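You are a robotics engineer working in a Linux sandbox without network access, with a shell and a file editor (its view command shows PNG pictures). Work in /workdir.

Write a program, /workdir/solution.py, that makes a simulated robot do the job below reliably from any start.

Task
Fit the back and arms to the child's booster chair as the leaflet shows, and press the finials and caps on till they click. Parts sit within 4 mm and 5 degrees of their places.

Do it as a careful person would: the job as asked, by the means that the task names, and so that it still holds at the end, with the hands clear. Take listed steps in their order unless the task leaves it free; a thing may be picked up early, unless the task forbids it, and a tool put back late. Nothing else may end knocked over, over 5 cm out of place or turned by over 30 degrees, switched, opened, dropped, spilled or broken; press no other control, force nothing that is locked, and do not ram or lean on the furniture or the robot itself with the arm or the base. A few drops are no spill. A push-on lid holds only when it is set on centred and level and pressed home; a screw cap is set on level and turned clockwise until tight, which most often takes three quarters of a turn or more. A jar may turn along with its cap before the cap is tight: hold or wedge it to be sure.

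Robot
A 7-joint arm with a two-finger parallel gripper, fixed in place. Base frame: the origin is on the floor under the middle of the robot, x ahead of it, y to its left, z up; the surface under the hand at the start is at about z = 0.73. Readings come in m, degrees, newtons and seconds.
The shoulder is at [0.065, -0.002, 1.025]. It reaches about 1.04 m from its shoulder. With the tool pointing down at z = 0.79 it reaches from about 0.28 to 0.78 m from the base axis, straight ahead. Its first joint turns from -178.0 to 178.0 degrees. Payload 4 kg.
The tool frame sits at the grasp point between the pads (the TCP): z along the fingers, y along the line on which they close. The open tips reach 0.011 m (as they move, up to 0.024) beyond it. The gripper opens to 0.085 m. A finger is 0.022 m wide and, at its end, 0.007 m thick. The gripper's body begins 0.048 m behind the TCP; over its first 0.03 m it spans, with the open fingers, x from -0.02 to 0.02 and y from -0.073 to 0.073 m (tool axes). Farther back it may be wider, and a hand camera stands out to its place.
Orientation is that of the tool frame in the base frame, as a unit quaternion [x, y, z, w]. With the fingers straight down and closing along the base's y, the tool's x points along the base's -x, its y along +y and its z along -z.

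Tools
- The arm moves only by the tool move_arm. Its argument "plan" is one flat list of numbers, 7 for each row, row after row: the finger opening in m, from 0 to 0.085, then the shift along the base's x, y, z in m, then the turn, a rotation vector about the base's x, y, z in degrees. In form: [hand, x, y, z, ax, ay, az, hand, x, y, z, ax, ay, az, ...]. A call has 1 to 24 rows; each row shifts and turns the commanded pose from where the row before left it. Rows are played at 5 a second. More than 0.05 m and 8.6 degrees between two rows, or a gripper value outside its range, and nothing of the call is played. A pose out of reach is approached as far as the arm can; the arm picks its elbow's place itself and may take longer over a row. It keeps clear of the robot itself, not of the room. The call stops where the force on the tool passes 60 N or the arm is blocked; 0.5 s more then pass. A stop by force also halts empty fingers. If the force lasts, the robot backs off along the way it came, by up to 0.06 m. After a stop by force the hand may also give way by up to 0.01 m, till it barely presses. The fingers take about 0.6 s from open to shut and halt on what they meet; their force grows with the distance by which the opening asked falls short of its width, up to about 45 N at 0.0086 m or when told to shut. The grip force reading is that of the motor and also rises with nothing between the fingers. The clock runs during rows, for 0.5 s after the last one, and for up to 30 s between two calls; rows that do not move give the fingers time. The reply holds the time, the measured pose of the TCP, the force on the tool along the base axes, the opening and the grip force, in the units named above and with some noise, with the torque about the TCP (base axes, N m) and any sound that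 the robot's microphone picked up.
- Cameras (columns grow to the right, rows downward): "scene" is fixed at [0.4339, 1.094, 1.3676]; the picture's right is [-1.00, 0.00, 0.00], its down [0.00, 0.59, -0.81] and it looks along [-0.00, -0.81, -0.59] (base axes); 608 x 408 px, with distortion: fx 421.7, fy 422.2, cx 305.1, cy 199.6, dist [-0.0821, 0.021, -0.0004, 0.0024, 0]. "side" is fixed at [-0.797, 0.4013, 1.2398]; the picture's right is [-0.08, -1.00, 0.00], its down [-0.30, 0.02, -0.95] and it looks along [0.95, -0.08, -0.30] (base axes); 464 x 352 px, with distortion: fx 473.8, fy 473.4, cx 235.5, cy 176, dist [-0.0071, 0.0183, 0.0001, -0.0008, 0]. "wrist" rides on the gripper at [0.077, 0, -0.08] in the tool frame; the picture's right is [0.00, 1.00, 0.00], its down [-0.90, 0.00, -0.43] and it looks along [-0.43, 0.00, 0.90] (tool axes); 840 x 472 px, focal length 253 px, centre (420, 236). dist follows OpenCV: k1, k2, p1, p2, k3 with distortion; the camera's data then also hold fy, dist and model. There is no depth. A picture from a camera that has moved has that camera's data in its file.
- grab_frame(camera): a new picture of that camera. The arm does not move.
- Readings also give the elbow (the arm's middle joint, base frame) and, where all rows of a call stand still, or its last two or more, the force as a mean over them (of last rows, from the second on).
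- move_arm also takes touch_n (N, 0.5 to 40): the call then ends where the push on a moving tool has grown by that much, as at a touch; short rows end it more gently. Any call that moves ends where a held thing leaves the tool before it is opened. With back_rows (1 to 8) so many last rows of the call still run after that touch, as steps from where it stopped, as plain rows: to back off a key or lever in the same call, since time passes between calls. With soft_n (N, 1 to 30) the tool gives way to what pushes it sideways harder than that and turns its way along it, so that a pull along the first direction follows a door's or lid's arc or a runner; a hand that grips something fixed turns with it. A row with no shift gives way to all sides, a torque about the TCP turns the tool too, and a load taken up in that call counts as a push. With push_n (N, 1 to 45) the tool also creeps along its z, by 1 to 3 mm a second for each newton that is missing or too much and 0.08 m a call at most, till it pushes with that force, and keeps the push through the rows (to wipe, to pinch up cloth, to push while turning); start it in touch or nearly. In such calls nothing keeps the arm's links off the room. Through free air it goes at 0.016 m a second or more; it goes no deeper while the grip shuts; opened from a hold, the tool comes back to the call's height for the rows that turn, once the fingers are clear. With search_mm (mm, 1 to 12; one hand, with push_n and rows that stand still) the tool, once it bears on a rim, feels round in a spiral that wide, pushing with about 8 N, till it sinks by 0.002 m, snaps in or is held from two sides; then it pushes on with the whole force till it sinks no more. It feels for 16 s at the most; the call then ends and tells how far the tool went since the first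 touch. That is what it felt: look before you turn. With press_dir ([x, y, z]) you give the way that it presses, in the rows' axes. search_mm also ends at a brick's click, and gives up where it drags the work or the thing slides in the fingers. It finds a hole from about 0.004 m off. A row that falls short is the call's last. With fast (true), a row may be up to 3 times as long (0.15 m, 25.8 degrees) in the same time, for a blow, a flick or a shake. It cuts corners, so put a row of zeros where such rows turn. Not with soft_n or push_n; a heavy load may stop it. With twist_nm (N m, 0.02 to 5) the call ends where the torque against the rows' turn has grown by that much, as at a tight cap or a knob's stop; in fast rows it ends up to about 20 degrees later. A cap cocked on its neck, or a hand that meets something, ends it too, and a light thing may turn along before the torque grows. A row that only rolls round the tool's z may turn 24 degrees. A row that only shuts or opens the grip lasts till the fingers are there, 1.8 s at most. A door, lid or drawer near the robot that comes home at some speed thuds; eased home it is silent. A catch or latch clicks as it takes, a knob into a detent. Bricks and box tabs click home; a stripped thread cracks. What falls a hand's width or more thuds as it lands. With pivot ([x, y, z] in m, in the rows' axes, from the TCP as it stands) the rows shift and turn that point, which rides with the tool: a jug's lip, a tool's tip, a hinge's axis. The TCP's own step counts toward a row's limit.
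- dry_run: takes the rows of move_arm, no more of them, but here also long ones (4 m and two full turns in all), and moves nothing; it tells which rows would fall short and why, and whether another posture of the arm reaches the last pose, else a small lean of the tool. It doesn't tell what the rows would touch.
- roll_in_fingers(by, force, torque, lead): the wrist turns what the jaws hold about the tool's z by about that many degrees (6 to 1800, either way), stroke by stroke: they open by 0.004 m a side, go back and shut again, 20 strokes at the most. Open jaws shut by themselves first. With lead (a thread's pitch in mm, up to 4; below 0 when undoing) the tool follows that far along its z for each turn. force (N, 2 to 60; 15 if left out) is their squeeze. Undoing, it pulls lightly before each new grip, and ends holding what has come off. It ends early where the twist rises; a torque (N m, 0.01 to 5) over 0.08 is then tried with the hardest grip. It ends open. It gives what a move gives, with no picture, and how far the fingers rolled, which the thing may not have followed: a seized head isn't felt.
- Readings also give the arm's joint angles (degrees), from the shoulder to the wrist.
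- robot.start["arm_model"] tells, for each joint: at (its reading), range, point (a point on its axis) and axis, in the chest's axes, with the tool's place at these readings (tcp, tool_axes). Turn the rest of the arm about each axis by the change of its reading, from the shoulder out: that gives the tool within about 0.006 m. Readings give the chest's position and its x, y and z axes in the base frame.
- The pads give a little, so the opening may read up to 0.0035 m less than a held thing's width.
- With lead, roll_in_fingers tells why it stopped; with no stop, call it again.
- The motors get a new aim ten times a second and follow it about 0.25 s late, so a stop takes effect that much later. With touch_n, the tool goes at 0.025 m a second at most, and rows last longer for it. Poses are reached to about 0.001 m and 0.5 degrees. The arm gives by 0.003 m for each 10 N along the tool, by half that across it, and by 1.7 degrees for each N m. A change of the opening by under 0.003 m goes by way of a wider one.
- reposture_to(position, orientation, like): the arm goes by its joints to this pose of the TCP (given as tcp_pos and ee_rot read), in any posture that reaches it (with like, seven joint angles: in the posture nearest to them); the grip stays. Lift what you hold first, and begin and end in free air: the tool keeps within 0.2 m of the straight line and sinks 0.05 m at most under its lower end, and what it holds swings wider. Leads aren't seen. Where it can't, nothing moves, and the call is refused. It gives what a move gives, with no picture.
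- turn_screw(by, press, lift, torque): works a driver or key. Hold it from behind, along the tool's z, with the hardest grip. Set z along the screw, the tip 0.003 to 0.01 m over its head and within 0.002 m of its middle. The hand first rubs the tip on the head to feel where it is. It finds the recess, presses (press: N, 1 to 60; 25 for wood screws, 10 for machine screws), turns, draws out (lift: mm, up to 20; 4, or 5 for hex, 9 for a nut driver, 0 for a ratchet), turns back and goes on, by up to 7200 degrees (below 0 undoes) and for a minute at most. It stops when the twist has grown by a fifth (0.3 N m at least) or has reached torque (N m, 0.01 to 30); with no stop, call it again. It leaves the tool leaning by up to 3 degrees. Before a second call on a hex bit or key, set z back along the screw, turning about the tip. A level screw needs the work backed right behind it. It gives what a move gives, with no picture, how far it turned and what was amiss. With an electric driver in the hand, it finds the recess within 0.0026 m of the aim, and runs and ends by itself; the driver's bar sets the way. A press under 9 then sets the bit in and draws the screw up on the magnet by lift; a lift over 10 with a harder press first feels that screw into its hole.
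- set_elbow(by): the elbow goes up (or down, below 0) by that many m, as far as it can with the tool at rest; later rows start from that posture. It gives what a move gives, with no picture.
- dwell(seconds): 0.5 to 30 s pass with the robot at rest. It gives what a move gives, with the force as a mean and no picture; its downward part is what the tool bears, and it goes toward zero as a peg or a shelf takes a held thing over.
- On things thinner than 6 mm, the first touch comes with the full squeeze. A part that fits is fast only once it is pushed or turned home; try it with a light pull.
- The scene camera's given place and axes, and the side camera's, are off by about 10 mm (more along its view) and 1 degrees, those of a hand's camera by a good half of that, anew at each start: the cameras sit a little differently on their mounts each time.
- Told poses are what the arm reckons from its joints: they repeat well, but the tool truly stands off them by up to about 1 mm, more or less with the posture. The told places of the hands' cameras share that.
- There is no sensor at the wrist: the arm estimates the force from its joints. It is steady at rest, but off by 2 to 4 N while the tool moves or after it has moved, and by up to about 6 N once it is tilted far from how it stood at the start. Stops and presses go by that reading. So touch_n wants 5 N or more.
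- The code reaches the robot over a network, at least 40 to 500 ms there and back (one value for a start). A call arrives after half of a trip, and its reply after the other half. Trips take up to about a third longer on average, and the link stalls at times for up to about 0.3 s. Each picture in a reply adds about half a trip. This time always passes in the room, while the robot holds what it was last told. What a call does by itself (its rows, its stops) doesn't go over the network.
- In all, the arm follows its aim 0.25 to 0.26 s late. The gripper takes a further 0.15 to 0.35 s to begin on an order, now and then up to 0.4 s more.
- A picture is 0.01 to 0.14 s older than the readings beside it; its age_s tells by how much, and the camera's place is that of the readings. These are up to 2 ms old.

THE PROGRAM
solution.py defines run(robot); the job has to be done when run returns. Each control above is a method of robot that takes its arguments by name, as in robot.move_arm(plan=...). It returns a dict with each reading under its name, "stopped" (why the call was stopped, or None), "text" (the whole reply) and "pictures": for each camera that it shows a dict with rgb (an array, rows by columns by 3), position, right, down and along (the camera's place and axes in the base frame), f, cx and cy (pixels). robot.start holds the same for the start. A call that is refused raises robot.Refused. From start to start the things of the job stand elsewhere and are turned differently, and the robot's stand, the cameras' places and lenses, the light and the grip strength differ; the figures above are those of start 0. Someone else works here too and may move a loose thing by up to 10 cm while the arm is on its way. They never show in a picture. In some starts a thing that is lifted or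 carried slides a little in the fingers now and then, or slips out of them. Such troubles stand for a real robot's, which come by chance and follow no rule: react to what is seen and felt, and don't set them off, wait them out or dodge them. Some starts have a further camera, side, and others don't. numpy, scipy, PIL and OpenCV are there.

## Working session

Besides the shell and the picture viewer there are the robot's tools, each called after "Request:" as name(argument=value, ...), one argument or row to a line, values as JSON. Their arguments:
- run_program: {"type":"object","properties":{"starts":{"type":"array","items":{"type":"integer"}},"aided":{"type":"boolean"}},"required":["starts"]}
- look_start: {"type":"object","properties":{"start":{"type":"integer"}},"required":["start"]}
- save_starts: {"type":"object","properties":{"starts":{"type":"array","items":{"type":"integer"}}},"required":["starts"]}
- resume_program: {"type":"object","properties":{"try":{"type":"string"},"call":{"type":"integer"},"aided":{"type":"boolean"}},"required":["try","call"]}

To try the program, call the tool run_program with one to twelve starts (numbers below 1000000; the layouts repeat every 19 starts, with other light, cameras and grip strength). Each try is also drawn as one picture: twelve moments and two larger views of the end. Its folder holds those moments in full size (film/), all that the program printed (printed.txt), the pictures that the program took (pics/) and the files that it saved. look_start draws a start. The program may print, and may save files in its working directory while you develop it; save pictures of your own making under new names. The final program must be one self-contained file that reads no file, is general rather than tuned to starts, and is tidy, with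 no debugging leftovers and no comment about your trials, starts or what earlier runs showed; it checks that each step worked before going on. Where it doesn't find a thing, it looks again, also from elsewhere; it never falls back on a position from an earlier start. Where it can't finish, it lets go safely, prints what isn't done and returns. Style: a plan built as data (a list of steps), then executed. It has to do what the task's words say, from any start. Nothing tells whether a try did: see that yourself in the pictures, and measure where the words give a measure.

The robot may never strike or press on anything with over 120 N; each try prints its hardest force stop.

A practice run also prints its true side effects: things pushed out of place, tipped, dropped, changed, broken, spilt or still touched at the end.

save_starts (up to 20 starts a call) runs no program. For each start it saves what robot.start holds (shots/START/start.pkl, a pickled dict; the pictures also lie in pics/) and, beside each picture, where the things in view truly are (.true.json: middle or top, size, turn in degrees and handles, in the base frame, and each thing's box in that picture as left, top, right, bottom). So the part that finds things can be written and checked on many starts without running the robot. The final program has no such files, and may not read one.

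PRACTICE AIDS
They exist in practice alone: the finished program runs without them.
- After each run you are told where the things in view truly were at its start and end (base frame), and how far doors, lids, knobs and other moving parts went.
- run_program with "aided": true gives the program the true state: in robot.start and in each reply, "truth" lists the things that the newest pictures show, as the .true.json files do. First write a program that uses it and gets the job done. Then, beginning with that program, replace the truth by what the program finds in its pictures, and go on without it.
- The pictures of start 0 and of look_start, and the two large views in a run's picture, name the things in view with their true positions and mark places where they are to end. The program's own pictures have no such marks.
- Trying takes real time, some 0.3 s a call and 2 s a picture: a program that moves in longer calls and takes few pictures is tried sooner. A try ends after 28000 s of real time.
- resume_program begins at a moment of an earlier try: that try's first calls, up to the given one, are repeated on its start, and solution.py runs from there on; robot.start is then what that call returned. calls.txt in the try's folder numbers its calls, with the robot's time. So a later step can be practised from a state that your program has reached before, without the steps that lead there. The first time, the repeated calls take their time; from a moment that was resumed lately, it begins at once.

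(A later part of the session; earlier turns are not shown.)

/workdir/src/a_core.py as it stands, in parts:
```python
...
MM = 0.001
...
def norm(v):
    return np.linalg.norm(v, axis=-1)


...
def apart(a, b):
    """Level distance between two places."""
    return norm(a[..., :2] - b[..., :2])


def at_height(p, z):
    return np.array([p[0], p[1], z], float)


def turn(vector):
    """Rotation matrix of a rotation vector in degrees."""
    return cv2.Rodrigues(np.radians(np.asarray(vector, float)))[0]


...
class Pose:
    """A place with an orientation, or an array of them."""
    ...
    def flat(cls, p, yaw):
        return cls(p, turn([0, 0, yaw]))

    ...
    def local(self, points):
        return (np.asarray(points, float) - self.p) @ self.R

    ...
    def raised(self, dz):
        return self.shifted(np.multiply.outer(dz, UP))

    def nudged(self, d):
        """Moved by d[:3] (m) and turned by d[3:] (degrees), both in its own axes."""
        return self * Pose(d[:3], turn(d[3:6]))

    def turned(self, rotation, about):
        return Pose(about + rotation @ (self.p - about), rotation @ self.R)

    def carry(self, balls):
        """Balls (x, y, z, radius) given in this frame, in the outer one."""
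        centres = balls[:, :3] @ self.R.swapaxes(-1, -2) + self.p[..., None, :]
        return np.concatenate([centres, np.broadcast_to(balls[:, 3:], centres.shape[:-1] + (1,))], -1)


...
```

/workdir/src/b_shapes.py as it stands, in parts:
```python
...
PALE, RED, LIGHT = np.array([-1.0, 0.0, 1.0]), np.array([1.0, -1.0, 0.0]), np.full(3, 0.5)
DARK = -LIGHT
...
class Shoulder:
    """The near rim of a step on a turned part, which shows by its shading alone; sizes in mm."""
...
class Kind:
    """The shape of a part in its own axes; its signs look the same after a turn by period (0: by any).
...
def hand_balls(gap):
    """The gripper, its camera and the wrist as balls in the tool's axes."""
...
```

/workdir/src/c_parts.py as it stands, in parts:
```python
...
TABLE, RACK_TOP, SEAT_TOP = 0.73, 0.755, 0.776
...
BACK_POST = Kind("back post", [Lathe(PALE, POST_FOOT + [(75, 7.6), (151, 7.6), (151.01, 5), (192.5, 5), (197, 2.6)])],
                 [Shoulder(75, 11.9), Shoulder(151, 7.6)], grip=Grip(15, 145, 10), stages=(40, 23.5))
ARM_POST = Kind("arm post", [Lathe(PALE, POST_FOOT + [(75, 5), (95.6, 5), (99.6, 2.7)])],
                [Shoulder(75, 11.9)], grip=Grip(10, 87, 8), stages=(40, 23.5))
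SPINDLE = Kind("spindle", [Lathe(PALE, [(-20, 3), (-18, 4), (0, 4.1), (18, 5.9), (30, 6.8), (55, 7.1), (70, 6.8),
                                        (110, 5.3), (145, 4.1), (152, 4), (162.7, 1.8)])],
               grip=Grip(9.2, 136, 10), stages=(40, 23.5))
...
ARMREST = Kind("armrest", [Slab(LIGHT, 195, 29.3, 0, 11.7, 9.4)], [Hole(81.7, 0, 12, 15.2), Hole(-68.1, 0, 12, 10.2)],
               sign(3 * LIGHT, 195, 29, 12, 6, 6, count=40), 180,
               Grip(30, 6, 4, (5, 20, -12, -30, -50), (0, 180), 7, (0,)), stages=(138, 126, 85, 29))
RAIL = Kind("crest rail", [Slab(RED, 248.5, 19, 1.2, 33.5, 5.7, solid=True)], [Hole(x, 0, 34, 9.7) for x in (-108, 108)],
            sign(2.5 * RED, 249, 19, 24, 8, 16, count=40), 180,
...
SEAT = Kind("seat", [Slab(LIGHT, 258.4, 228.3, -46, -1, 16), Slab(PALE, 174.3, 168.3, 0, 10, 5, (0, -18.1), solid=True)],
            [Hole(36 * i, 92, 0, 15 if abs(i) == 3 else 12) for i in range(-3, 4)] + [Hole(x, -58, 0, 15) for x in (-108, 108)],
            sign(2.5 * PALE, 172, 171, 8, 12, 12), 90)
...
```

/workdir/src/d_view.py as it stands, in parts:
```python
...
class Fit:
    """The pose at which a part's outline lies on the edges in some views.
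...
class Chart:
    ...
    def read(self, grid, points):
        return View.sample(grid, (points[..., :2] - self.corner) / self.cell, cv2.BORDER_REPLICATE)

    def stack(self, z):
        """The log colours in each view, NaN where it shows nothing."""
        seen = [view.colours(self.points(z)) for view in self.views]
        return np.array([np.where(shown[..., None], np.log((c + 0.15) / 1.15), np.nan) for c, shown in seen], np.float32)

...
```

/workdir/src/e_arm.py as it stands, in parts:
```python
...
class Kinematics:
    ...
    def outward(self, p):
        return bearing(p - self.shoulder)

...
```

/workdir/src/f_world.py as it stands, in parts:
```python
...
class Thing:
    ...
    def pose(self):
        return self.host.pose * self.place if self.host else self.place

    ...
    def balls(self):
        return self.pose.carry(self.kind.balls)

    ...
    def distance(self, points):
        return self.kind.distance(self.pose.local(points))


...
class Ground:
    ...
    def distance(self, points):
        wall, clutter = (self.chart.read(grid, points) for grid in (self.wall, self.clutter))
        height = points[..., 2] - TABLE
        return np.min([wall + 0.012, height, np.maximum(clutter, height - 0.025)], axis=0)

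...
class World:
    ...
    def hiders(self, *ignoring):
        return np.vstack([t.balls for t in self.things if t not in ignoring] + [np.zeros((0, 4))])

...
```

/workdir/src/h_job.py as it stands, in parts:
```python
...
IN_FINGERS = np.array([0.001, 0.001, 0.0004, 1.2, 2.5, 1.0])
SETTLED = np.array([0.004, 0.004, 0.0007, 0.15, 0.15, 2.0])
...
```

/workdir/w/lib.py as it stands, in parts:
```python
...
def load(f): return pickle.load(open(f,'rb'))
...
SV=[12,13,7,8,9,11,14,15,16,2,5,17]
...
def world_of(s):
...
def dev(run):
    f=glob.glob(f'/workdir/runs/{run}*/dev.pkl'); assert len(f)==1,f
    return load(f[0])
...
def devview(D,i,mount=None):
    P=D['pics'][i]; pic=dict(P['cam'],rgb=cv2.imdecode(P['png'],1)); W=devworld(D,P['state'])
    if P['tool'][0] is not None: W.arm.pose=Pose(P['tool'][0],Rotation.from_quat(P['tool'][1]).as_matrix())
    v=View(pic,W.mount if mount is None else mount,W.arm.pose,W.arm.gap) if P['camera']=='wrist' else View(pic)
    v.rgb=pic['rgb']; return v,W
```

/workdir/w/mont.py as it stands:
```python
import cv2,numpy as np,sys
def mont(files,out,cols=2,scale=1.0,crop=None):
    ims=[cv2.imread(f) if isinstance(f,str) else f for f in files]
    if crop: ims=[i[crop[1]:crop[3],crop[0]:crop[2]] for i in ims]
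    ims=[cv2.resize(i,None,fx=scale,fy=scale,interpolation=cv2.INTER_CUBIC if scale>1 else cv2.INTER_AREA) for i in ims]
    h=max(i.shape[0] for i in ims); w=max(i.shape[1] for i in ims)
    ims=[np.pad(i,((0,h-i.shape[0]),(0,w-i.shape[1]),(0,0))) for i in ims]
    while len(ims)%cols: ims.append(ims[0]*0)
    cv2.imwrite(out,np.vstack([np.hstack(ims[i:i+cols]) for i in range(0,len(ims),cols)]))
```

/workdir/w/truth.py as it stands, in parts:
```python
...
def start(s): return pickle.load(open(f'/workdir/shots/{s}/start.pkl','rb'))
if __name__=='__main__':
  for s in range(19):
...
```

View /workdir/w/o.png

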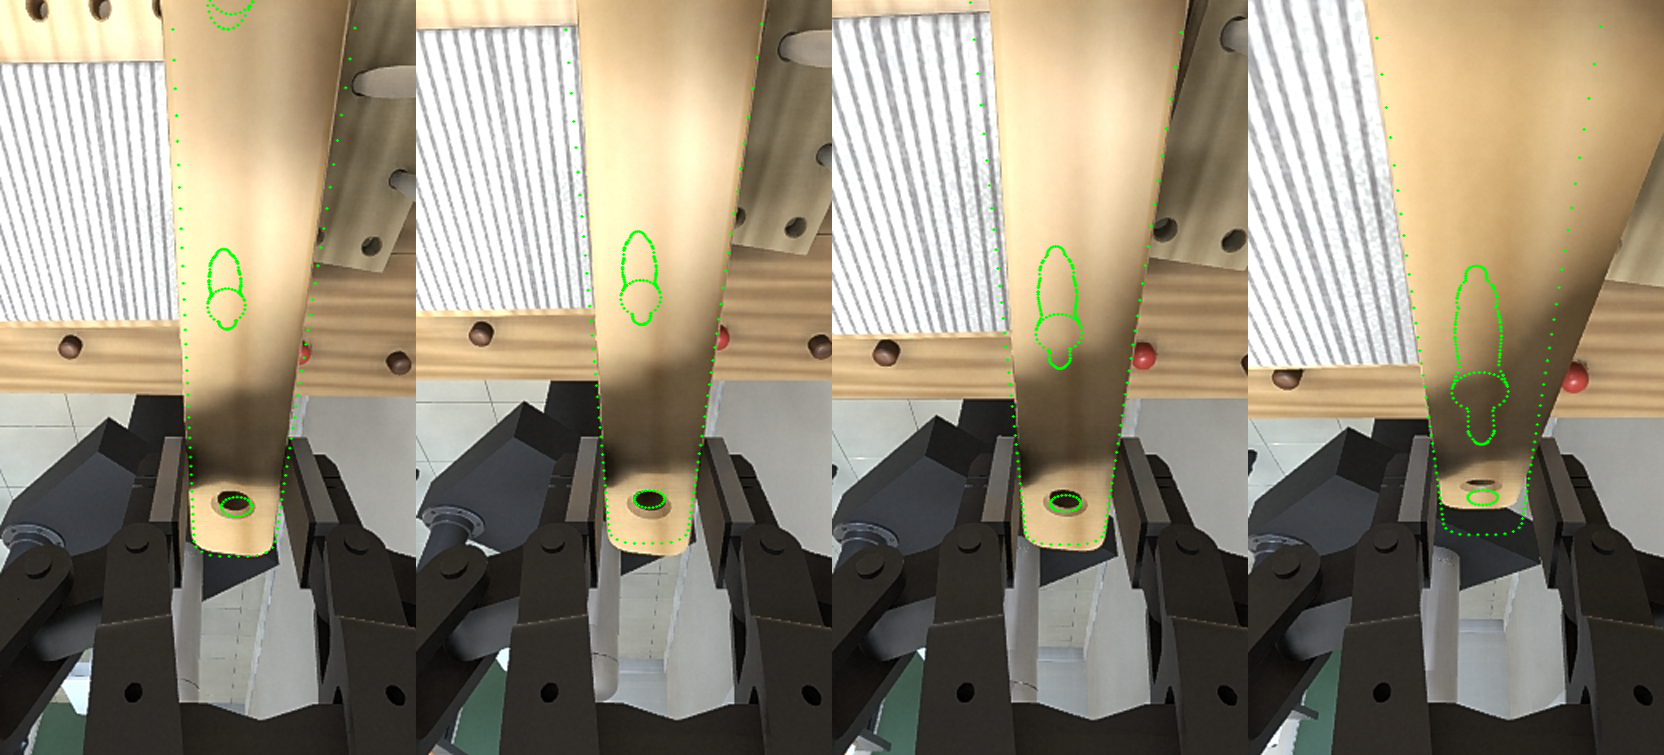

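```bash
cd /workdir; nproc; free -g | head -2; cat w/truth.py; cat > w/t.py <<'E'
from lib import *
import matplotlib
E
cd w; python3 t.py 2>&1 | tail -1; cat > maps.py <<'E'
from lib import *
def wmap(W,K,S=420,extra=(),title=''):
    out=K.outward(W.seat.pose.p); F=Pose.flat(at_height(K.shoulder,0),out)
    g=np.stack(np.meshgrid(np.linspace(.55,-.55,S),np.linspace(1.0,.2,int(S*.8/1.1))),-1)[...,::-1]
    P=F(np.dstack([g,np.full(g.shape[:2],TABLE)]))
    im=np.full(g.shape[:2]+(3,),(150,200,235),np.uint8)
    G=W.ground
    if G:
        im[G.chart.read(G.edge,P)<0]=(230,230,230); im[G.chart.read(G.wall,P)<0]=(120,120,120); im[G.chart.read(G.clutter,P)<0]=(40,80,120)
    px=lambda p:(lambda q:(int((.55-q[1])/1.1*S),int((1.0-q[0])/1.1*S)))(F.local(p))
    col={'seat':(110,170,210),'rack':(110,150,140),'crest rail':(40,40,200),'finial':(0,0,255),'cap':(30,30,60),'armrest':(0,200,255)}
    for t in list(W.things)+list(extra):
        z=t.balls[:,2]; Q=P.copy(); m=np.zeros(g.shape[:2],bool)
        for h in np.linspace(z.min(),z.max(),4): Q[...,2]=h; m|=t.distance(Q)<0.001
        im[m]=(0,160,0) if t in extra else col.get(t.kind.name,(255,255,255))
        if t.kind is ARMREST: cv2.circle(im,px(t.pose([.082,0,0])),2,(0,0,0),-1)
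        if t.kind is SEAT:
            for i in range(-3,4): cv2.circle(im,px(t.pose([.036*i,.092,0])),2,(0,0,0),-1)
    for r in (.4,.645,.727): cv2.circle(im,px(K.shoulder),int(r/1.1*S),(255,0,0),1)
    cv2.putText(im,title,(4,16),0,.55,(0,0,0),2)
    return im
if __name__=='__main__':
    ims=[wmap(*world_of(s),title=str(s)) for s in SV]
    cv2.imwrite('/workdir/w/o.png',np.vstack([np.hstack(ims[i:i+4]) for i in (0,4,8)]))
E
python3 maps.py
```

```text
2
               total        used        free      shared  buff/cache   available
Mem:               3           0           3           0           0           3
import json,glob,pickle,numpy as np
def truth(s):
    T=[]
    for c in ['scene','wrist','side']:
        try: d=json.load(open(f'/workdir/shots/{s}/pics/000_{c}.true.json'))
        except FileNotFoundError: continue
        for t in d['things']:
            if not any(t['name']==u['name'] and t['centre']==u['centre'] for u in T): T.append(t)
    return T
def start(s): return pickle.load(open(f'/workdir/shots/{s}/start.pkl','rb'))
if __name__=='__main__':
  for s in range(19):
    d=start(s); print('==',s,d['tcp_pos'],d['ee_rot'],d['chest position'],d['arm_model']['point'][1], {c:(p['rgb'].shape,round(p['f'])) for c,p in d['pictures'].items()})
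    for t in sorted(truth(s),key=lambda t:t['name']): print('  ',t['name'],t['centre'],t['size'],t['yaw'],t['foot_top_z'], {k:v for k,v in t.items() if k not in('name','centre','size','yaw','foot_top_z','box','tilt')} or '')
ModuleNotFoundError: No module named 'matplotlib'
```

View /workdir/w/o.png

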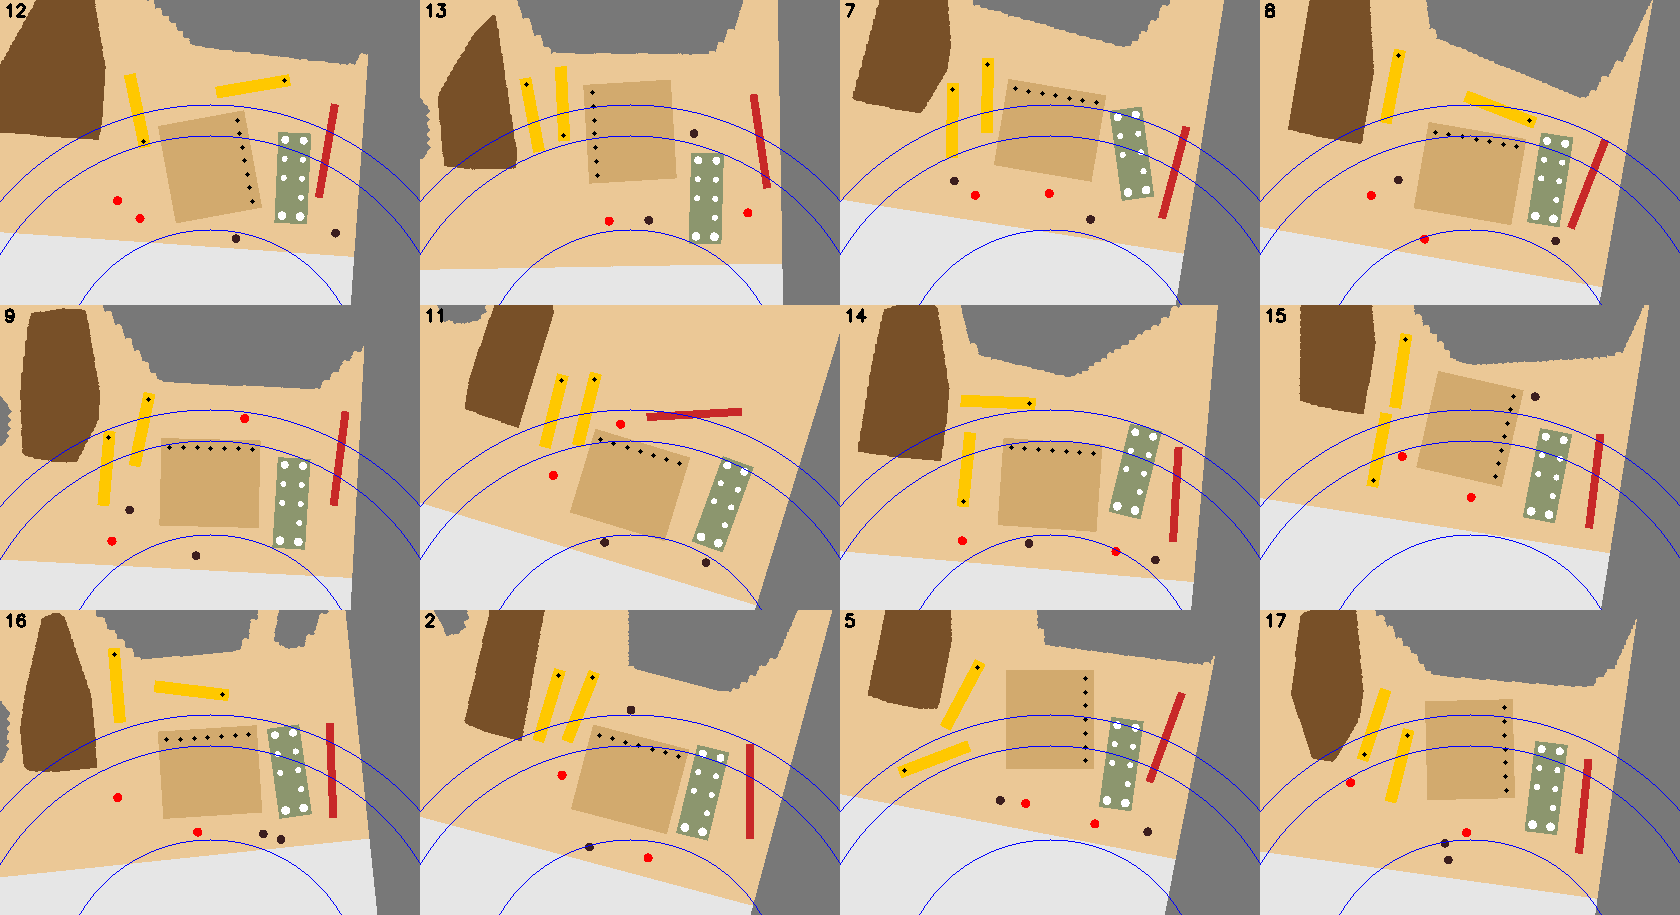

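View /workdir/start0/pics/000_scene.png

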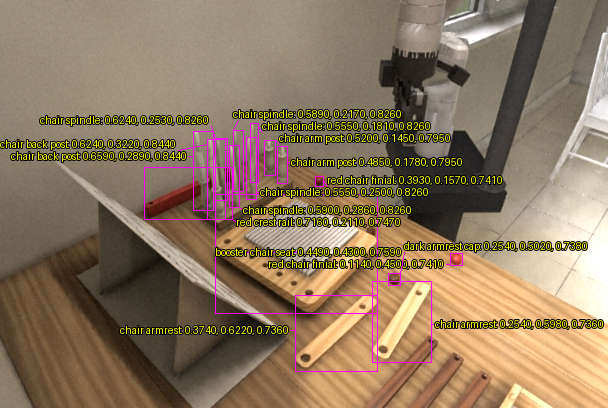

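```bash
cd /workdir; grep -l -i -E "hook|pull" runs/*/solution.py | head; for f in $(grep -l -i -E "def .*(hook|pull)|hook" runs/00*/solution.py runs/010*/solution.py| head -20); do d=$(dirname $f); grep -c -i -E "hook|pull" $d/printed.txt | sed "s|^|$d |"; done
```

```text
runs/015_start14/solution.py
runs/015_start9/solution.py
runs/016_start14/solution.py
runs/016_start2/solution.py
runs/016_start4/solution.py
runs/016_start9/solution.py
runs/017_start11/solution.py
runs/017_start14/solution.py
runs/017_start2/solution.py
runs/017_start9/solution.py
```

```bash
cd /workdir; ls runs | tr '\n' ' '; echo; for d in runs/009* runs/011* runs/012* runs/013* runs/014*; do echo "$d: $(grep -i -m3 -E 'seat|drag|cush' $d/printed.txt | cut -c1-150 | tr '\n' '|')"; done
```

```text
002_start7 003_start0 004_start0 005_start5 006_start5 007_start5 008_start12 008_start17 008_start5 009_start12 009_start13 010_start11 010_start12 010_start13 010_start14 010_start15 010_start16 010_start2 010_start7 010_start8 010_start9 011_start9 012_start9 013_start9 014_start9 015_start14 015_start9 016_start14 016_start2 016_start4 016_start9 017_start11 017_start14 017_start2 017_start9 
runs/009_start12: 
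runs/009_start13: 
runs/011_start9: [('booster chair seat', [0.415, 0.397, 0.759], 0)]|[('booster chair seat', [0.415, 0.397, 0.759], 0), ('chair spindle', [0.478, 0.464, 0.846], 0)]|[('booster chair seat', [0.415, 0.397, 0.759], 0)]|
runs/012_start9: 
runs/013_start9: 
runs/014_start9: 
```

```bash
cd /workdir; for d in runs/005_start5 runs/006_start5 runs/007_start5; do echo "== $d"; tail -14 $d/printed.txt | cut -c1-220; done; sed -n '/^def run/,$p' runs/007_start5/solution.py | head -50
```

```text
== runs/005_start5
mean force: [-4.74, -6.19, 14.92]
wrist_torque: [-0.27, -0.23, -0.19]
finger_gap: 0.0862
finger_force: 3.1
joint angles: [55.0, 55.3, -1.8, 68.5, 2.4, 35.5, -1.5]
elbow: [0.263, 0.2799, 1.265]
joints allow a turn about the tool's z of: [210.0, -210.0]
chest position: [-0.0006, -0.0006, 1.0249]
chest axes: [[1.0, 0.0, 0.0005], [0.0, 1.0, 0.0007], [-0.0005, -0.0007, 1.0]]
time: 15.6; tcp_pos: [0.4566, 0.5879, 0.8014]; ee_rot: [0.866, 0.46, 0.174, -0.092]; force: [8.7, 10.6, 23.7]; wrist_torque: [-0.05, -0.01, -0.2]; finger_gap: 0.0866; finger_force: 4.1; joint angles: [55.0, 53.6, -1.8, 7
time: 17.3; tcp_pos: [0.4459, 0.5718, 0.7996]; ee_rot: [0.866, 0.46, 0.174, -0.092]; force: [10.5, 12.3, 23.7]; wrist_torque: [-0.18, 0.15, 0.14]; finger_gap: 0.0881; finger_force: 7.6; joint angles: [54.9, 51.6, -1.8, 7
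time: 18.9; tcp_pos: [0.4358, 0.5565, 0.7982]; ee_rot: [0.866, 0.46, 0.174, -0.093]; force: [10.8, 13.2, 23.2]; wrist_torque: [-0.23, 0.34, 0.05]; finger_gap: 0.0881; finger_force: 4.9; joint angles: [54.8, 49.8, -1.7, 8
time: 20.6; tcp_pos: [0.4247, 0.5398, 0.7958]; ee_rot: [0.866, 0.46, 0.173, -0.092]; force: [9.5, 12.9, 24.4]; wrist_torque: [-0.38, 0.14, 0.05]; finger_gap: 0.0881; finger_force: 0.5; joint angles: [54.8, 48.1, -1.7, 87
go [0.4247 0.5398 0.8958] 21.8 [0.4164, 0.528, 0.818] [2.0, 1.0, 2.0] 0.085 [54.6, 45.1, -2.1, 88.3, 3.0, 25.7, -2.2] stopped in row 3: the held thing left the tool; the commanded pose is now the measured one []
== runs/006_start5
go [0.3804 0.476  0.778 ] 10.8 [0.3798, 0.4753, 0.778] [-0.2, -4.4, 0.9] 0.0 [55.5, 51.7, -0.7, 77.4, 0.7, 51.2, -0.4] None []
go [0.3809 0.4769 0.778 ] 11.7 [0.3798, 0.4753, 0.778] [-2.6, -5.5, 1.7] 0.0 [55.5, 51.8, -0.8, 77.2, 0.7, 51.4, -0.3] None []
go [0.3815 0.4777 0.778 ] 12.5 [0.3798, 0.4753, 0.7781] [-3.2, -7.5, 1.8] 0.0 [55.5, 51.8, -0.8, 77.1, 0.7, 51.5, -0.3] None []
go [0.382  0.4785 0.778 ] 13.4 [0.3798, 0.4753, 0.7781] [-4.1, -8.8, 2.5] 0.0 [55.5, 51.9, -0.8, 77.0, 0.7, 51.7, -0.3] None []
go [0.3826 0.4793 0.778 ] 14.2 [0.3807, 0.4762, 0.7774] [-5.4, -7.4, 1.9] 0.0 [55.5, 52.1, -0.8, 76.6, 0.7, 51.9, -0.3] None []
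go [0.3832 0.4802 0.778 ] 15.1 [0.3807, 0.4762, 0.7774] [-5.3, -7.3, 2.2] 0.0 [55.5, 52.1, -0.8, 76.7, 0.7, 51.8, -0.3] None []
go [0.3837 0.481  0.778 ] 16.0 [0.3819, 0.4773, 0.7769] [-4.5, -7.9, 1.9] 0.0 [55.4, 52.3, -0.8, 76.2, 0.7, 52.0, -0.3] None []
go [0.3843 0.4818 0.778 ] 16.8 [0.3826, 0.4787, 0.777] [-3.9, -8.0, 2.0] 0.0 [55.5, 52.4, -0.8, 75.9, 0.7, 52.2, -0.3] None []
go [0.3848 0.4827 0.778 ] 17.7 [0.3826, 0.4787, 0.7771] [-4.7, -8.7, 2.2] 0.0 [55.5, 52.5, -0.8, 75.8, 0.7, 52.3, -0.3] None []
go [0.3854 0.4835 0.778 ] 18.5 [0.3838, 0.48, 0.7771] [-4.2, -8.1, 1.2] 0.0 [55.4, 52.7, -0.8, 75.3, 0.7, 52.6, -0.3] None []
go [0.386  0.4843 0.778 ] 19.4 [0.384, 0.4806, 0.777] [-4.4, -9.2, 0.3] 0.0 [55.4, 52.8, -0.8, 75.0, 0.7, 52.9, -0.3] None []
go [0.3865 0.4851 0.778 ] 20.2 [0.3853, 0.4815, 0.7769] [-6.2, -7.7, 0.9] 0.0 [55.4, 52.9, -0.8, 74.8, 0.7, 52.9, -0.2] None []
go [0.3753 0.4686 0.778 ] 21.1 [0.3762, 0.4681, 0.7787] [1.2, 0.9, -0.8] 0.0 [55.3, 50.7, -0.9, 79.6, 0.9, 49.7, -0.3] None []
go [0.3753 0.4686 0.878 ] 22.4 [0.3761, 0.4677, 0.8784] [-0.6, 0.7, -0.3] 0.0 [55.0, 42.9, -1.4, 74.7, 1.0, 62.5, -0.4] None []
== runs/007_start5
go [0.5457 0.7205 0.83  ] 8.7 [0.5467, 0.7194, 0.8291] [0.3, 1.8, -0.6] 0.0753 [52.2, 70.9, -14.4, 34.4, 17.6, 42.7, -6.5] None []
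go [0.5457 0.7205 0.765 ] 15.5 [0.5456, 0.7205, 0.7645] [1.4, -0.7, 1.1] 0.0753 [52.5, 75.5, -13.3, 35.6, 17.9, 36.8, -7.4] None []
go [0.5401 0.7122 0.765 ] 16.8 [0.5421, 0.7142, 0.768] [5.0, 6.1, 0.8] 0.0753 [52.2, 73.5, -12.8, 40.0, 18.2, 34.2, -8.3] None []
go [0.5345 0.7039 0.765 ] 18.0 [0.5379, 0.7075, 0.7717] [6.6, 7.7, 1.8] 0.0753 [52.0, 71.6, -12.3, 43.9, 18.4, 32.0, -9.3] None []
go [0.5289 0.6956 0.765 ] 19.3 [0.5331, 0.7008, 0.7748] [8.1, 10.3, 3.5] 0.0753 [51.8, 69.8, -11.8, 47.8, 18.6, 29.6, -10.2] None []
go [0.5233 0.6873 0.765 ] 20.6 [0.5283, 0.6929, 0.7773] [7.5, 10.5, 5.5] 0.0753 [51.7, 68.0, -11.1, 51.8, 18.8, 27.2, -11.2] None []
go [0.5177 0.679  0.765 ] 21.8 [0.5234, 0.6855, 0.7796] [9.3, 12.7, 7.2] 0.0753 [51.7, 66.3, -10.5, 55.3, 19.0, 25.0, -12.0] None []
go [0.5121 0.6708 0.765 ] 23.1 [0.5185, 0.6788, 0.7819] [9.4, 12.6, 9.0] 0.0753 [51.7, 64.9, -9.9, 58.6, 19.1, 22.9, -12.7] None []
go [0.5065 0.6625 0.765 ] 24.3 [0.5132, 0.6714, 0.7837] [9.6, 15.4, 9.7] 0.0753 [51.8, 63.4, -9.2, 61.9, 19.2, 20.6, -13.4] None []
go [0.5009 0.6542 0.765 ] 25.6 [0.5084, 0.6643, 0.786] [11.0, 15.2, 11.5] 0.0753 [51.9, 62.0, -8.6, 64.8, 19.3, 18.9, -14.0] None []
go [0.4953 0.6459 0.765 ] 26.8 [0.5028, 0.6566, 0.7879] [11.3, 13.8, 13.2] 0.0753 [52.0, 60.6, -8.0, 67.8, 19.3, 17.0, -14.6] None []
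go [0.4898 0.6376 0.765 ] 28.1 [0.4985, 0.65, 0.79] [10.7, 16.3, 14.6] 0.0753 [52.3, 59.4, -7.1, 70.6, 19.4, 14.8, -15.3] None []
go [0.4953 0.6459 0.765 ] 31.8 [0.5003, 0.6527, 0.7855] [4.9, 7.7, 14.8] 0.076 [52.1, 60.5, -7.9, 68.3, 19.3, 17.1, -14.7] None []
go [0.4953 0.6459 0.865 ] 33.0 [0.4948, 0.6444, 0.8645] [1.5, 0.9, -1.6] 0.0753 [50.5, 53.6, -11.4, 66.4, 17.7, 28.3, -11.9] None []
def run(robot):
    a=A(robot)
    S=np.array([0.459,0.592,0]); Z=np.array([0,0,1.])
    az=56; e=np.array([np.cos(np.radians(az)),np.sin(np.radians(az)),0])
    R=down(az,33)
    p=S-0.1*e+1.0*Z
    r=robot.reposture_to(position=list(p),orientation=list(Rot.from_matrix(R).as_quat()),like=[az,20,0,90,0,50,0])
    a.p=p; a.R=R
    a.go(S+0.155*e+0.83*Z,g=0.075); a.snap('a'); a.snap('b','scene')
    a.go(S+0.155*e+0.765*Z,touch_n=8)
    for k in range(10):
        r=a.go(a.p-0.01*e,step=0.004)
        if np.linalg.norm(r['force'])>35: break
    a.snap('c'); a.snap('d','scene')
    a.go(a.p+0.01*e)
    a.go(a.p+0.1*Z)
```

```bash
cd /workdir; cat > w/held_t.py <<'E'
from lib import *
import copy
def kinds(ver):
    if ver==0: return {k.name:k for k in (BACK_POST,ARM_POST,SPINDLE)}
    return {'back post':Kind('back post',BACK_POST.solids,[Shoulder(22,10.8),Shoulder(75,11.0),Shoulder(75,7.6),Shoulder(151,7.6),Shoulder(151,5)]),
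            'arm post':Kind('arm post',ARM_POST.solids,[Shoulder(22,10.8),Shoulder(75,11.0),Shoulder(75,5)]),'spindle':SPINDLE}
cases=[]
for f in sorted(glob.glob('/workdir/runs/01[567]*/dev.pkl')):
    D=load(f); last=None
    for i,P in enumerate(D['pics']):
        h=[j for j,t in enumerate(P['state']['things']) if t[3]=='arm']
        if h and h[0]!=last and P['state']['things'][h[0]][0]!='armrest': cases.append((f.split('/')[-2][2:],*devview(D,i)))
        last=h[0] if h else None
HY=[(0,0),(0,3),(0,-3),(0,7),(0,-7),(5,0),(9,0),(13,0),(18,0)]
for name,v,W in cases:
    h=W.held; pads=W.arm.pose.nudged([0,0,0.014,0,0,0]); out=f'{name:10s} {h.kind.name:9s}'
    for ver,bare in ((0,0),(1,0),(1,1)):
        k=kinds(ver)[h.kind.name]; vv=copy.copy(v); hid=W.hiders(h)
        if bare: vv.free=np.ones_like(v.free); hid=np.vstack([hid,W.arm.pose.carry(hand_balls(W.arm.gap))])
        R=[]
        for s,p in HY:
            g=h.pose.turned(turn(pads.R[:,1]*p),pads.p).raised(-s*MM)
            fit=Fit(k,g,[vv],IN_FINGERS*[1,1,5 if s else 1,1,1,1],0.004,hid,0.778,frame=pads.raised(-s*MM*0),shade=0.5)
            R.append((fit.support+fit.ends,(fit.pose.p-h.pose.p)@pads.R*1000))
        b=max(R[1:],key=lambda r:r[0]-10*(norm(r[1]-R[0][1])<2))
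        out+=f' | {R[0][0]:.2f} x{R[0][1][0]:5.1f} alt {b[0]:.2f} x{b[1][0]:5.1f} z{b[1][2]:4.0f}'
    print(out)
E
cd w; time python3 held_t.py
```

```text
5_start14  back post | 1.55 x -1.7 alt 1.13 x  4.6 z   1 | 1.50 x -0.2 alt 1.17 x  3.6 z   1 | 1.47 x -0.2 alt 1.21 x  3.9 z   1
5_start9   back post | 1.43 x -0.4 alt 1.24 x -2.2 z   4 | 1.08 x -2.5 alt 1.23 x -1.0 z   4 | 0.97 x  0.7 alt 1.09 x -0.7 z   5
5_start9   back post | 1.04 x -3.0 alt 1.44 x  1.7 z   0 | 0.91 x -1.9 alt 1.18 x  0.4 z   5 | 1.07 x -2.0 alt 1.14 x  0.4 z   5
5_start9   arm post  | 1.21 x  2.2 alt 1.28 x -5.1 z  -0 | 1.24 x  2.5 alt 1.01 x  7.8 z  -0 | 1.19 x  2.6 alt 0.89 x  7.7 z  -0
5_start9   arm post  | 1.52 x  1.4 alt 1.37 x  0.6 z   2 | 1.45 x  1.4 alt 0.97 x  6.6 z  -0 | 1.39 x  1.4 alt 1.19 x  6.8 z  -0
6_start14  back post | 1.65 x  0.7 alt 1.74 x  1.3 z   2 | 1.42 x  2.1 alt 1.22 x  4.6 z   1 | 1.36 x  2.1 alt 1.25 x  4.2 z   1
6_start14  back post | 1.30 x -1.6 alt 1.71 x -1.0 z   3 | 1.48 x -0.3 alt 1.50 x  0.6 z   3 | 1.39 x -0.4 alt 1.43 x  0.6 z   2
6_start14  arm post  | 1.05 x  1.9 alt 1.14 x  7.4 z  -1 | 1.22 x  1.9 alt 0.82 x  7.5 z  -0 | 1.10 x  1.7 alt 0.94 x  7.5 z  -0
6_start14  arm post  | 1.44 x  2.3 alt 1.26 x -0.3 z   0 | 1.34 x  2.6 alt 0.97 x  9.0 z  -0 | 1.33 x  2.5 alt 1.02 x  9.1 z  -0
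6_start2   back post | 1.48 x -0.9 alt 1.70 x  0.6 z   3 | 1.42 x  1.3 alt 1.10 x  8.1 z   1 | 1.30 x  1.4 alt 1.04 x -1.2 z   7
6_start2   back post | 1.05 x -5.1 alt 1.17 x  0.5 z  -0 | 0.93 x -4.0 alt 1.11 x -2.8 z   3 | 1.00 x -3.8 alt 1.18 x -2.6 z   3
6_start2   arm post  | 1.14 x -1.0 alt 1.15 x -9.6 z  -1 | 1.24 x -1.5 alt 0.80 x -2.6 z   5 | 1.18 x -1.3 alt 0.82 x  6.5 z  -0
6_start2   arm post  | 1.34 x  2.1 alt 1.29 x -7.6 z  -0 | 1.29 x  2.0 alt 0.87 x -0.6 z  10 | 1.24 x  1.9 alt 0.76 x -0.6 z  10
6_start4   back post | 0.99 x -0.4 alt 1.02 x-19.0 z  -1 | 0.85 x -3.8 alt 0.98 x -2.5 z   2 | 0.91 x -4.0 alt 0.81 x -9.4 z  -0
6_start4   back post | 1.24 x -2.1 alt 1.35 x -5.6 z  -1 | 1.32 x -0.4 alt 1.12 x -5.6 z  -1 | 1.23 x -0.4 alt 1.17 x  4.4 z   1
6_start4   arm post  | 1.31 x  2.2 alt 1.15 x  5.6 z  -0 | 1.13 x  2.1 alt 1.36 x  0.7 z   4 | 0.93 x  2.2 alt 1.29 x  0.8 z   4
6_start4   arm post  | 1.33 x  3.8 alt 1.25 x  3.4 z   2 | 1.26 x  3.6 alt 1.20 x  3.1 z   2 | 1.27 x  3.6 alt 0.91 x  9.0 z  -0
6_start9   back post | 0.86 x -3.8 alt 1.04 x  0.2 z   3 | 0.92 x -2.8 alt 1.09 x -1.0 z   3 | 0.86 x -2.8 alt 1.04 x -1.8 z   3
6_start9   back post | 1.03 x -3.8 alt 1.05 x  0.5 z   0 | 1.10 x -2.5 alt 1.17 x -0.7 z   3 | 1.14 x -2.2 alt 1.03 x 19.4 z  -2
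6_start9   arm post  | 1.31 x  0.8 alt 1.23 x  6.3 z  -1 | 1.40 x  0.8 alt 0.83 x  6.5 z  -0 | 1.30 x  0.8 alt 0.94 x  6.5 z  -0
6_start9   arm post  | 0.85 x  4.5 alt 1.40 x  1.0 z  13 | 0.62 x  4.6 alt 1.23 x  1.3 z  14 | 0.59 x  4.5 alt 1.30 x  1.6 z  12
7_start11  back post | 1.05 x  0.4 alt 1.22 x-12.2 z  -1 | 0.92 x  0.1 alt 1.13 x -2.3 z  -0 | 0.88 x  0.4 alt 1.02 x -0.6 z   3
7_start11  back post | 1.27 x  2.5 alt 0.90 x  0.7 z   8 | 1.05 x  2.6 alt 0.66 x  0.6 z   8 | 0.91 x  2.5 alt 0.78 x  7.4 z  -0
7_start11  arm post  | 1.46 x  3.3 alt 1.31 x  1.6 z   7 | 1.50 x  3.5 alt 1.42 x  2.9 z   3 | 1.30 x  3.5 alt 0.89 x  1.4 z   7
7_start11  arm post  | 1.29 x  2.5 alt 1.30 x  7.2 z  -0 | 1.22 x  2.2 alt 0.93 x  7.6 z  -0 | 1.16 x  2.2 alt 0.90 x  7.7 z  -0
7_start14  back post | 1.56 x  1.2 alt 1.70 x  2.0 z   3 | 1.38 x  2.9 alt 1.27 x  5.4 z   1 | 1.38 x  3.0 alt 1.25 x  5.2 z   1
7_start14  back post | 1.44 x -1.7 alt 1.42 x-20.0 z  -4 | 1.51 x  0.2 alt 1.33 x -3.2 z   3 | 1.46 x  0.2 alt 1.20 x -3.0 z   4
7_start14  arm post  | 1.24 x  1.7 alt 1.01 x  8.3 z  -1 | 1.15 x  1.9 alt 0.93 x  8.4 z  -0 | 1.11 x  2.1 alt 0.87 x  8.4 z  -0
7_start14  arm post  | 1.60 x  3.1 alt 1.51 x  2.4 z   2 | 1.22 x  3.5 alt 0.98 x  1.8 z   4 | 1.21 x  3.4 alt 1.01 x  9.4 z  -0
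7_start2   back post | 1.31 x -1.2 alt 1.66 x  0.1 z   3 | 1.47 x  0.5 alt 1.04 x -1.9 z   8 | 1.32 x  0.5 alt 1.19 x  5.1 z   1
7_start2   back post | 0.79 x -5.8 alt 1.19 x -0.2 z  -0 | 0.83 x -4.4 alt 1.06 x -2.8 z   3 | 0.80 x -4.5 alt 1.05 x -2.6 z   4
7_start2   arm post  | 1.15 x  2.3 alt 1.19 x  0.4 z   6 | 1.30 x  2.1 alt 1.25 x  1.6 z   3 | 1.24 x  1.9 alt 1.20 x  1.3 z   3
7_start2   arm post  | 1.40 x  2.7 alt 1.27 x -5.4 z  -0 | 1.34 x  2.8 alt 1.26 x  2.2 z   2 | 1.25 x  2.9 alt 1.23 x  2.2 z   3
7_start2   spindle   | 1.27 x  3.5 alt 1.18 x  8.5 z   0 | 1.27 x  3.5 alt 1.18 x  8.5 z   0 | 1.22 x  3.5 alt 1.11 x -0.5 z   0
7_start9   back post | 1.14 x -4.6 alt 1.02 x  0.1 z   0 | 1.00 x -2.9 alt 1.12 x -1.9 z   3 | 0.93 x -3.3 alt 0.96 x -1.9 z   3
7_start9   back post | 0.97 x -3.6 alt 1.25 x  2.4 z  -0 | 0.84 x -2.5 alt 1.24 x -0.0 z   5 | 0.89 x -2.6 alt 1.21 x  0.0 z   5
real	0m34.111s
user	0m32.400s
sys	0m0.893s
```

```bash
cd /workdir; cat > w/held_t.py <<'E'
from lib import *
import copy
def Sh(z,r,t):
    s=Shoulder(z,r); s.tint=t; return s
def kinds(ver):
    if ver==0: return {k.name:Kind(k.name,k.solids) for k in (BACK_POST,ARM_POST,SPINDLE)}
    return {'back post':Kind('back post',BACK_POST.solids,[Sh(75,11.0,DARK),Sh(75,7.6,LIGHT)]),
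            'arm post':Kind('arm post',ARM_POST.solids,[Sh(75,11.0,DARK),Sh(75,5,LIGHT)]),'spindle':SPINDLE}
cases=[]
for f in sorted(glob.glob('/workdir/runs/01[567]*/dev.pkl')):
    D=load(f); last=None
    for i,P in enumerate(D['pics']):
        h=[j for j,t in enumerate(P['state']['things']) if t[3]=='arm']
        if h and h[0]!=last and P['state']['things'][h[0]][0]!='armrest': cases.append((f.split('/')[-2][2:],P['truth'],*devview(D,i)))
        last=h[0] if h else None
HY=[(0,0),(0,3),(0,-3),(0,7),(0,-7),(5,0),(9,0),(13,0),(18,0)]
for name,T,v,W in cases:
    h=W.held; pads=W.arm.pose.nudged([0,0,0.014,0,0,0]); out=f'{name:10s} {h.kind.name:9s}'
    seat=W.fit(W.seat,[v],SETTLED,0.005).pose
    if T:
        off=seat.p-np.array([t for t in T if 'seat' in t['name']][0]['centre']); off[2]=0
        t=min(T,key=lambda t:apart(np.array(t['centre']),h.pose.p))
        out+=' true %5.1f %5.1f %4.0f'%tuple((np.array(t['centre'])+off-h.pose([0,0,h.kind.solids[0].z[[0,-1]].mean()]))@pads.R*1000)+f" t{t['tilt']}"
    for ver,sh in ((0,0),(1,0),(1,0.15)):
        k=kinds(ver)[h.kind.name]; vv=v; hid=W.hiders(h)
        R=[]
        for s,p in HY:
            g=h.pose.turned(turn(pads.R[:,1]*p),pads.p).raised(-s*MM)
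            fit=Fit(k,g,[vv],IN_FINGERS*[1,1,5 if s else 1,1,1,1],0.004,hid,0.778,frame=pads,shade=sh)
            R.append((fit.support+fit.ends,(fit.pose([0,0,-.018])-h.pose([0,0,-.018]))@pads.R*1000))
        b=max(R[1:],key=lambda r:r[0]-10*(norm(r[1]-R[0][1])<2))
        out+=f' | {R[0][0]:.2f} {R[0][1][0]:4.1f} {R[0][1][1]:4.1f}: {b[0]:.2f} {b[1][0]:3.0f} {b[1][2]:2.0f}'
    print(out)
E
cd w; time python3 held_t.py
```

```text
5_start14  back post | 0.95 -0.3  0.9: 1.17  13  2 | 0.93 -4.4  0.6: 1.43  -1  0 | 1.10 -4.2  0.3: 1.56  -0  0
5_start9   back post | 0.65  1.4 -1.3: 0.92   0  4 | 0.79  2.5 -2.8: 0.99  -3  0 | 0.99  1.3 -1.6: 1.22  -4  0
5_start9   back post | 0.55  1.5 -0.3: 0.53   1  4 | 0.70 -2.5 -1.0: 0.73   0  5 | 0.94 -2.7 -0.6: 1.12   1  5
5_start9   arm post  | 1.57  2.7 -1.4: 1.36   1  6 | 1.34  2.4 -1.3: 1.42   1  3 | 1.29  2.6 -1.5: 1.38   2  2
5_start9   arm post  | 1.19  1.9 -0.6: 1.19   1  3 | 0.91  1.6 -0.6: 1.09  -0  4 | 1.42  1.7 -0.5: 0.85   8 -0
6_start14  back post | 0.76  1.8 -0.6: 0.95   1  5 | 0.96 -1.4  0.9: 1.47   2  1 | 1.57  2.1 -0.7: 1.17   0  5
6_start14  back post | 1.29  1.2  0.1: 1.06  -1  8 | 1.28 -0.6 -0.2: 1.08  -2  8 | 1.58 -0.4  0.5: 1.33  -4 -1
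6_start14  arm post  | 0.80  2.1 -0.6: 1.07   0  6 | 1.21  2.2 -0.7: 0.81 -12 -1 | 1.50  2.3 -0.4: 0.89   9 -1
6_start14  arm post  | 0.87  2.9 -0.8: 0.71   5 -0 | 1.11  2.8 -1.1: 0.96   2  2 | 1.29  2.9 -0.7: 0.62  -1 11
6_start2   back post | 0.85  1.3 -1.9: 0.87   0  5 | 0.81 -2.3 -1.0: 1.10   1  0 | 1.49  1.0 -2.2: 1.00  -3 -1
6_start2   back post | 0.67  0.8 -0.5: 0.53 -12 -1 | 0.86 -3.7 -1.0: 0.77  -3  2 | 0.97 -4.7 -0.0: 0.92  -3  3
6_start2   arm post  | 1.42 -1.3 -0.7: 1.16  -3  5 | 1.01 -1.7 -0.9: 1.25  -2  2 | 1.32 -1.8 -0.9: 0.86  -4  7
6_start2   arm post  | 1.43  2.2 -0.6: 1.38   1  3 | 0.86  2.8 -0.6: 0.92   1  3 | 1.30  2.4 -0.6: 1.08  -3 -0
6_start4   back post | 1.10  0.1 -2.1: 0.97  -3  0 | 1.11 -4.5 -2.9: 1.12  -3  2 | 1.08 -4.4 -3.1: 1.12  -6  4
6_start4   back post | 1.58  1.2 -0.8: 1.27  -0  5 | 1.47 -1.3 -0.8: 1.21  -4  4 | 1.55 -1.2 -0.8: 1.33  -4  4
6_start4   arm post  | 1.45  2.5 -0.9: 1.38   0  7 | 1.40  2.7 -0.8: 1.35   2  3 | 1.44  2.5 -0.8: 1.50   1  4
6_start4   arm post  | 1.44  3.7 -0.9: 1.24   4  4 | 1.06  3.6 -1.3: 1.03   2  5 | 1.08  3.9 -0.9: 1.11   3  3
6_start9   back post | 0.80  0.5 -1.3: 0.82   0  3 | 0.95 -3.9 -1.8: 0.91  -2  3 | 1.14 -3.7 -1.9: 1.02  -2  2
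6_start9   back post | 0.34  0.7 -0.4: 0.47  -3 12 | 0.64 -3.0 -0.8: 0.58  -4  3 | 0.89 -3.3 -0.2: 0.81  -5  4
6_start9   arm post  | 1.62  0.9 -0.6: 1.41  -1  5 | 1.15  0.9 -0.6: 1.29  -9 -0 | 1.39  0.9 -0.6: 1.40  -3 -0
6_start9   arm post  | 0.49  5.6 -2.0: 1.11   1 15 | 0.44  5.8 -1.8: 1.09   3 11 | 0.46  5.7 -2.0: 1.39   2 12
7_start11  back post true   1.0  -0.7   -2 t0 | 1.29  0.5 -0.3: 1.04  -3 -0 | 1.25 -2.4 -0.8: 1.08  -0  1 | 1.28 -2.5 -0.8: 1.24  -0  1
7_start11  back post true   1.7   0.1   -1 t0 | 0.59  3.0 -0.1: 0.65   0  9 | 0.55  2.8 -0.1: 0.53   0 10 | 0.71  2.6  0.6: 0.62  -3  6
7_start11  arm post  true   3.4  -0.1   -0 t0 | 1.60  4.1 -0.8: 1.44   1  8 | 1.70  4.0 -0.8: 1.62   3  3 | 1.74  3.8 -0.8: 1.66   3  4
7_start11  arm post  true   1.4   0.1   -1 t0 | 0.85  2.6 -0.8: 1.21   0  8 | 1.07  3.6 -0.5: 0.67  -1 10 | 1.13  3.5 -0.5: 1.08   9 -0
7_start14  back post true   1.9   0.7   -1 t0 | 1.40  3.2 -0.1: 0.99   2  5 | 1.36  2.9 -0.1: 0.99   1  6 | 1.51  3.0 -0.1: 1.12  16  2
7_start14  back post true  -1.6  -0.3   -0 t1 | 1.21  0.3 -0.1: 1.02  -1  4 | 1.19 -4.0 -0.1: 1.03  -3  4 | 1.28 -3.7  0.2: 1.55   1  0
7_start14  arm post  true   1.8   0.0   -1 t0 | 0.76  2.8 -0.4: 1.24   0  6 | 1.16  2.2 -0.4: 0.80 -11 -1 | 1.29  2.2 -0.1: 0.95  10 -1
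7_start14  arm post  true   3.1   0.0   -0 t1 | 0.86  3.9 -0.4: 0.58   2  5 | 1.03  4.0 -0.5: 0.90   3  3 | 1.21  4.1 -0.3: 1.04   5  2
7_start2   back post true   0.2  -0.2   -0 t0 | 1.06  1.7 -1.2: 0.72   0  5 | 1.09 -0.4 -1.1: 0.83  -3 -1 | 1.44 -0.1 -1.2: 1.09  -3 -1
7_start2   back post true  -1.1   0.9   -1 t0 | 0.60 -0.2  0.0: 0.59  -7 -0 | 0.83 -4.8 -0.9: 0.78  -4  2 | 0.96 -5.0 -0.6: 0.98  -4  2
7_start2   arm post  true   1.2   1.0   -0 t0 | 1.49  2.4  0.3: 1.13   1  6 | 1.17  2.5  0.5: 1.25   1  4 | 1.24  2.1  0.5: 1.39   1  3
7_start2   arm post  true   0.7  -0.2    0 t1 | 1.31  3.2 -1.9: 1.30   3  4 | 0.94  3.8 -2.0: 0.84   2  4 | 1.20  3.1 -2.0: 1.24   3  3
7_start2   spindle   true   0.8   0.9   -1 t0 | 0.51  4.4 -0.8: 0.36  -3 -0 | 0.51  4.4 -0.8: 0.36  -3 -0 | 0.61  4.4 -0.9: 0.58 -11 -1
7_start9   back post true   0.3  -1.8   -0 t0 | 0.80 -0.1 -1.6: 0.92  -1  3 | 0.95 -4.1 -2.4: 1.00  -2  3 | 1.10 -3.6 -2.8: 1.14  -2  2
7_start9   back post true   1.5  -0.3   -0 t0 | 0.44  1.8 -0.3: 0.44  -2 14 | 0.67  1.7 -0.6: 0.48  -3  5 | 0.79 -2.8 -0.3: 0.80  -3  5
real	0m33.464s
user	0m35.179s
sys	0m0.666s
```

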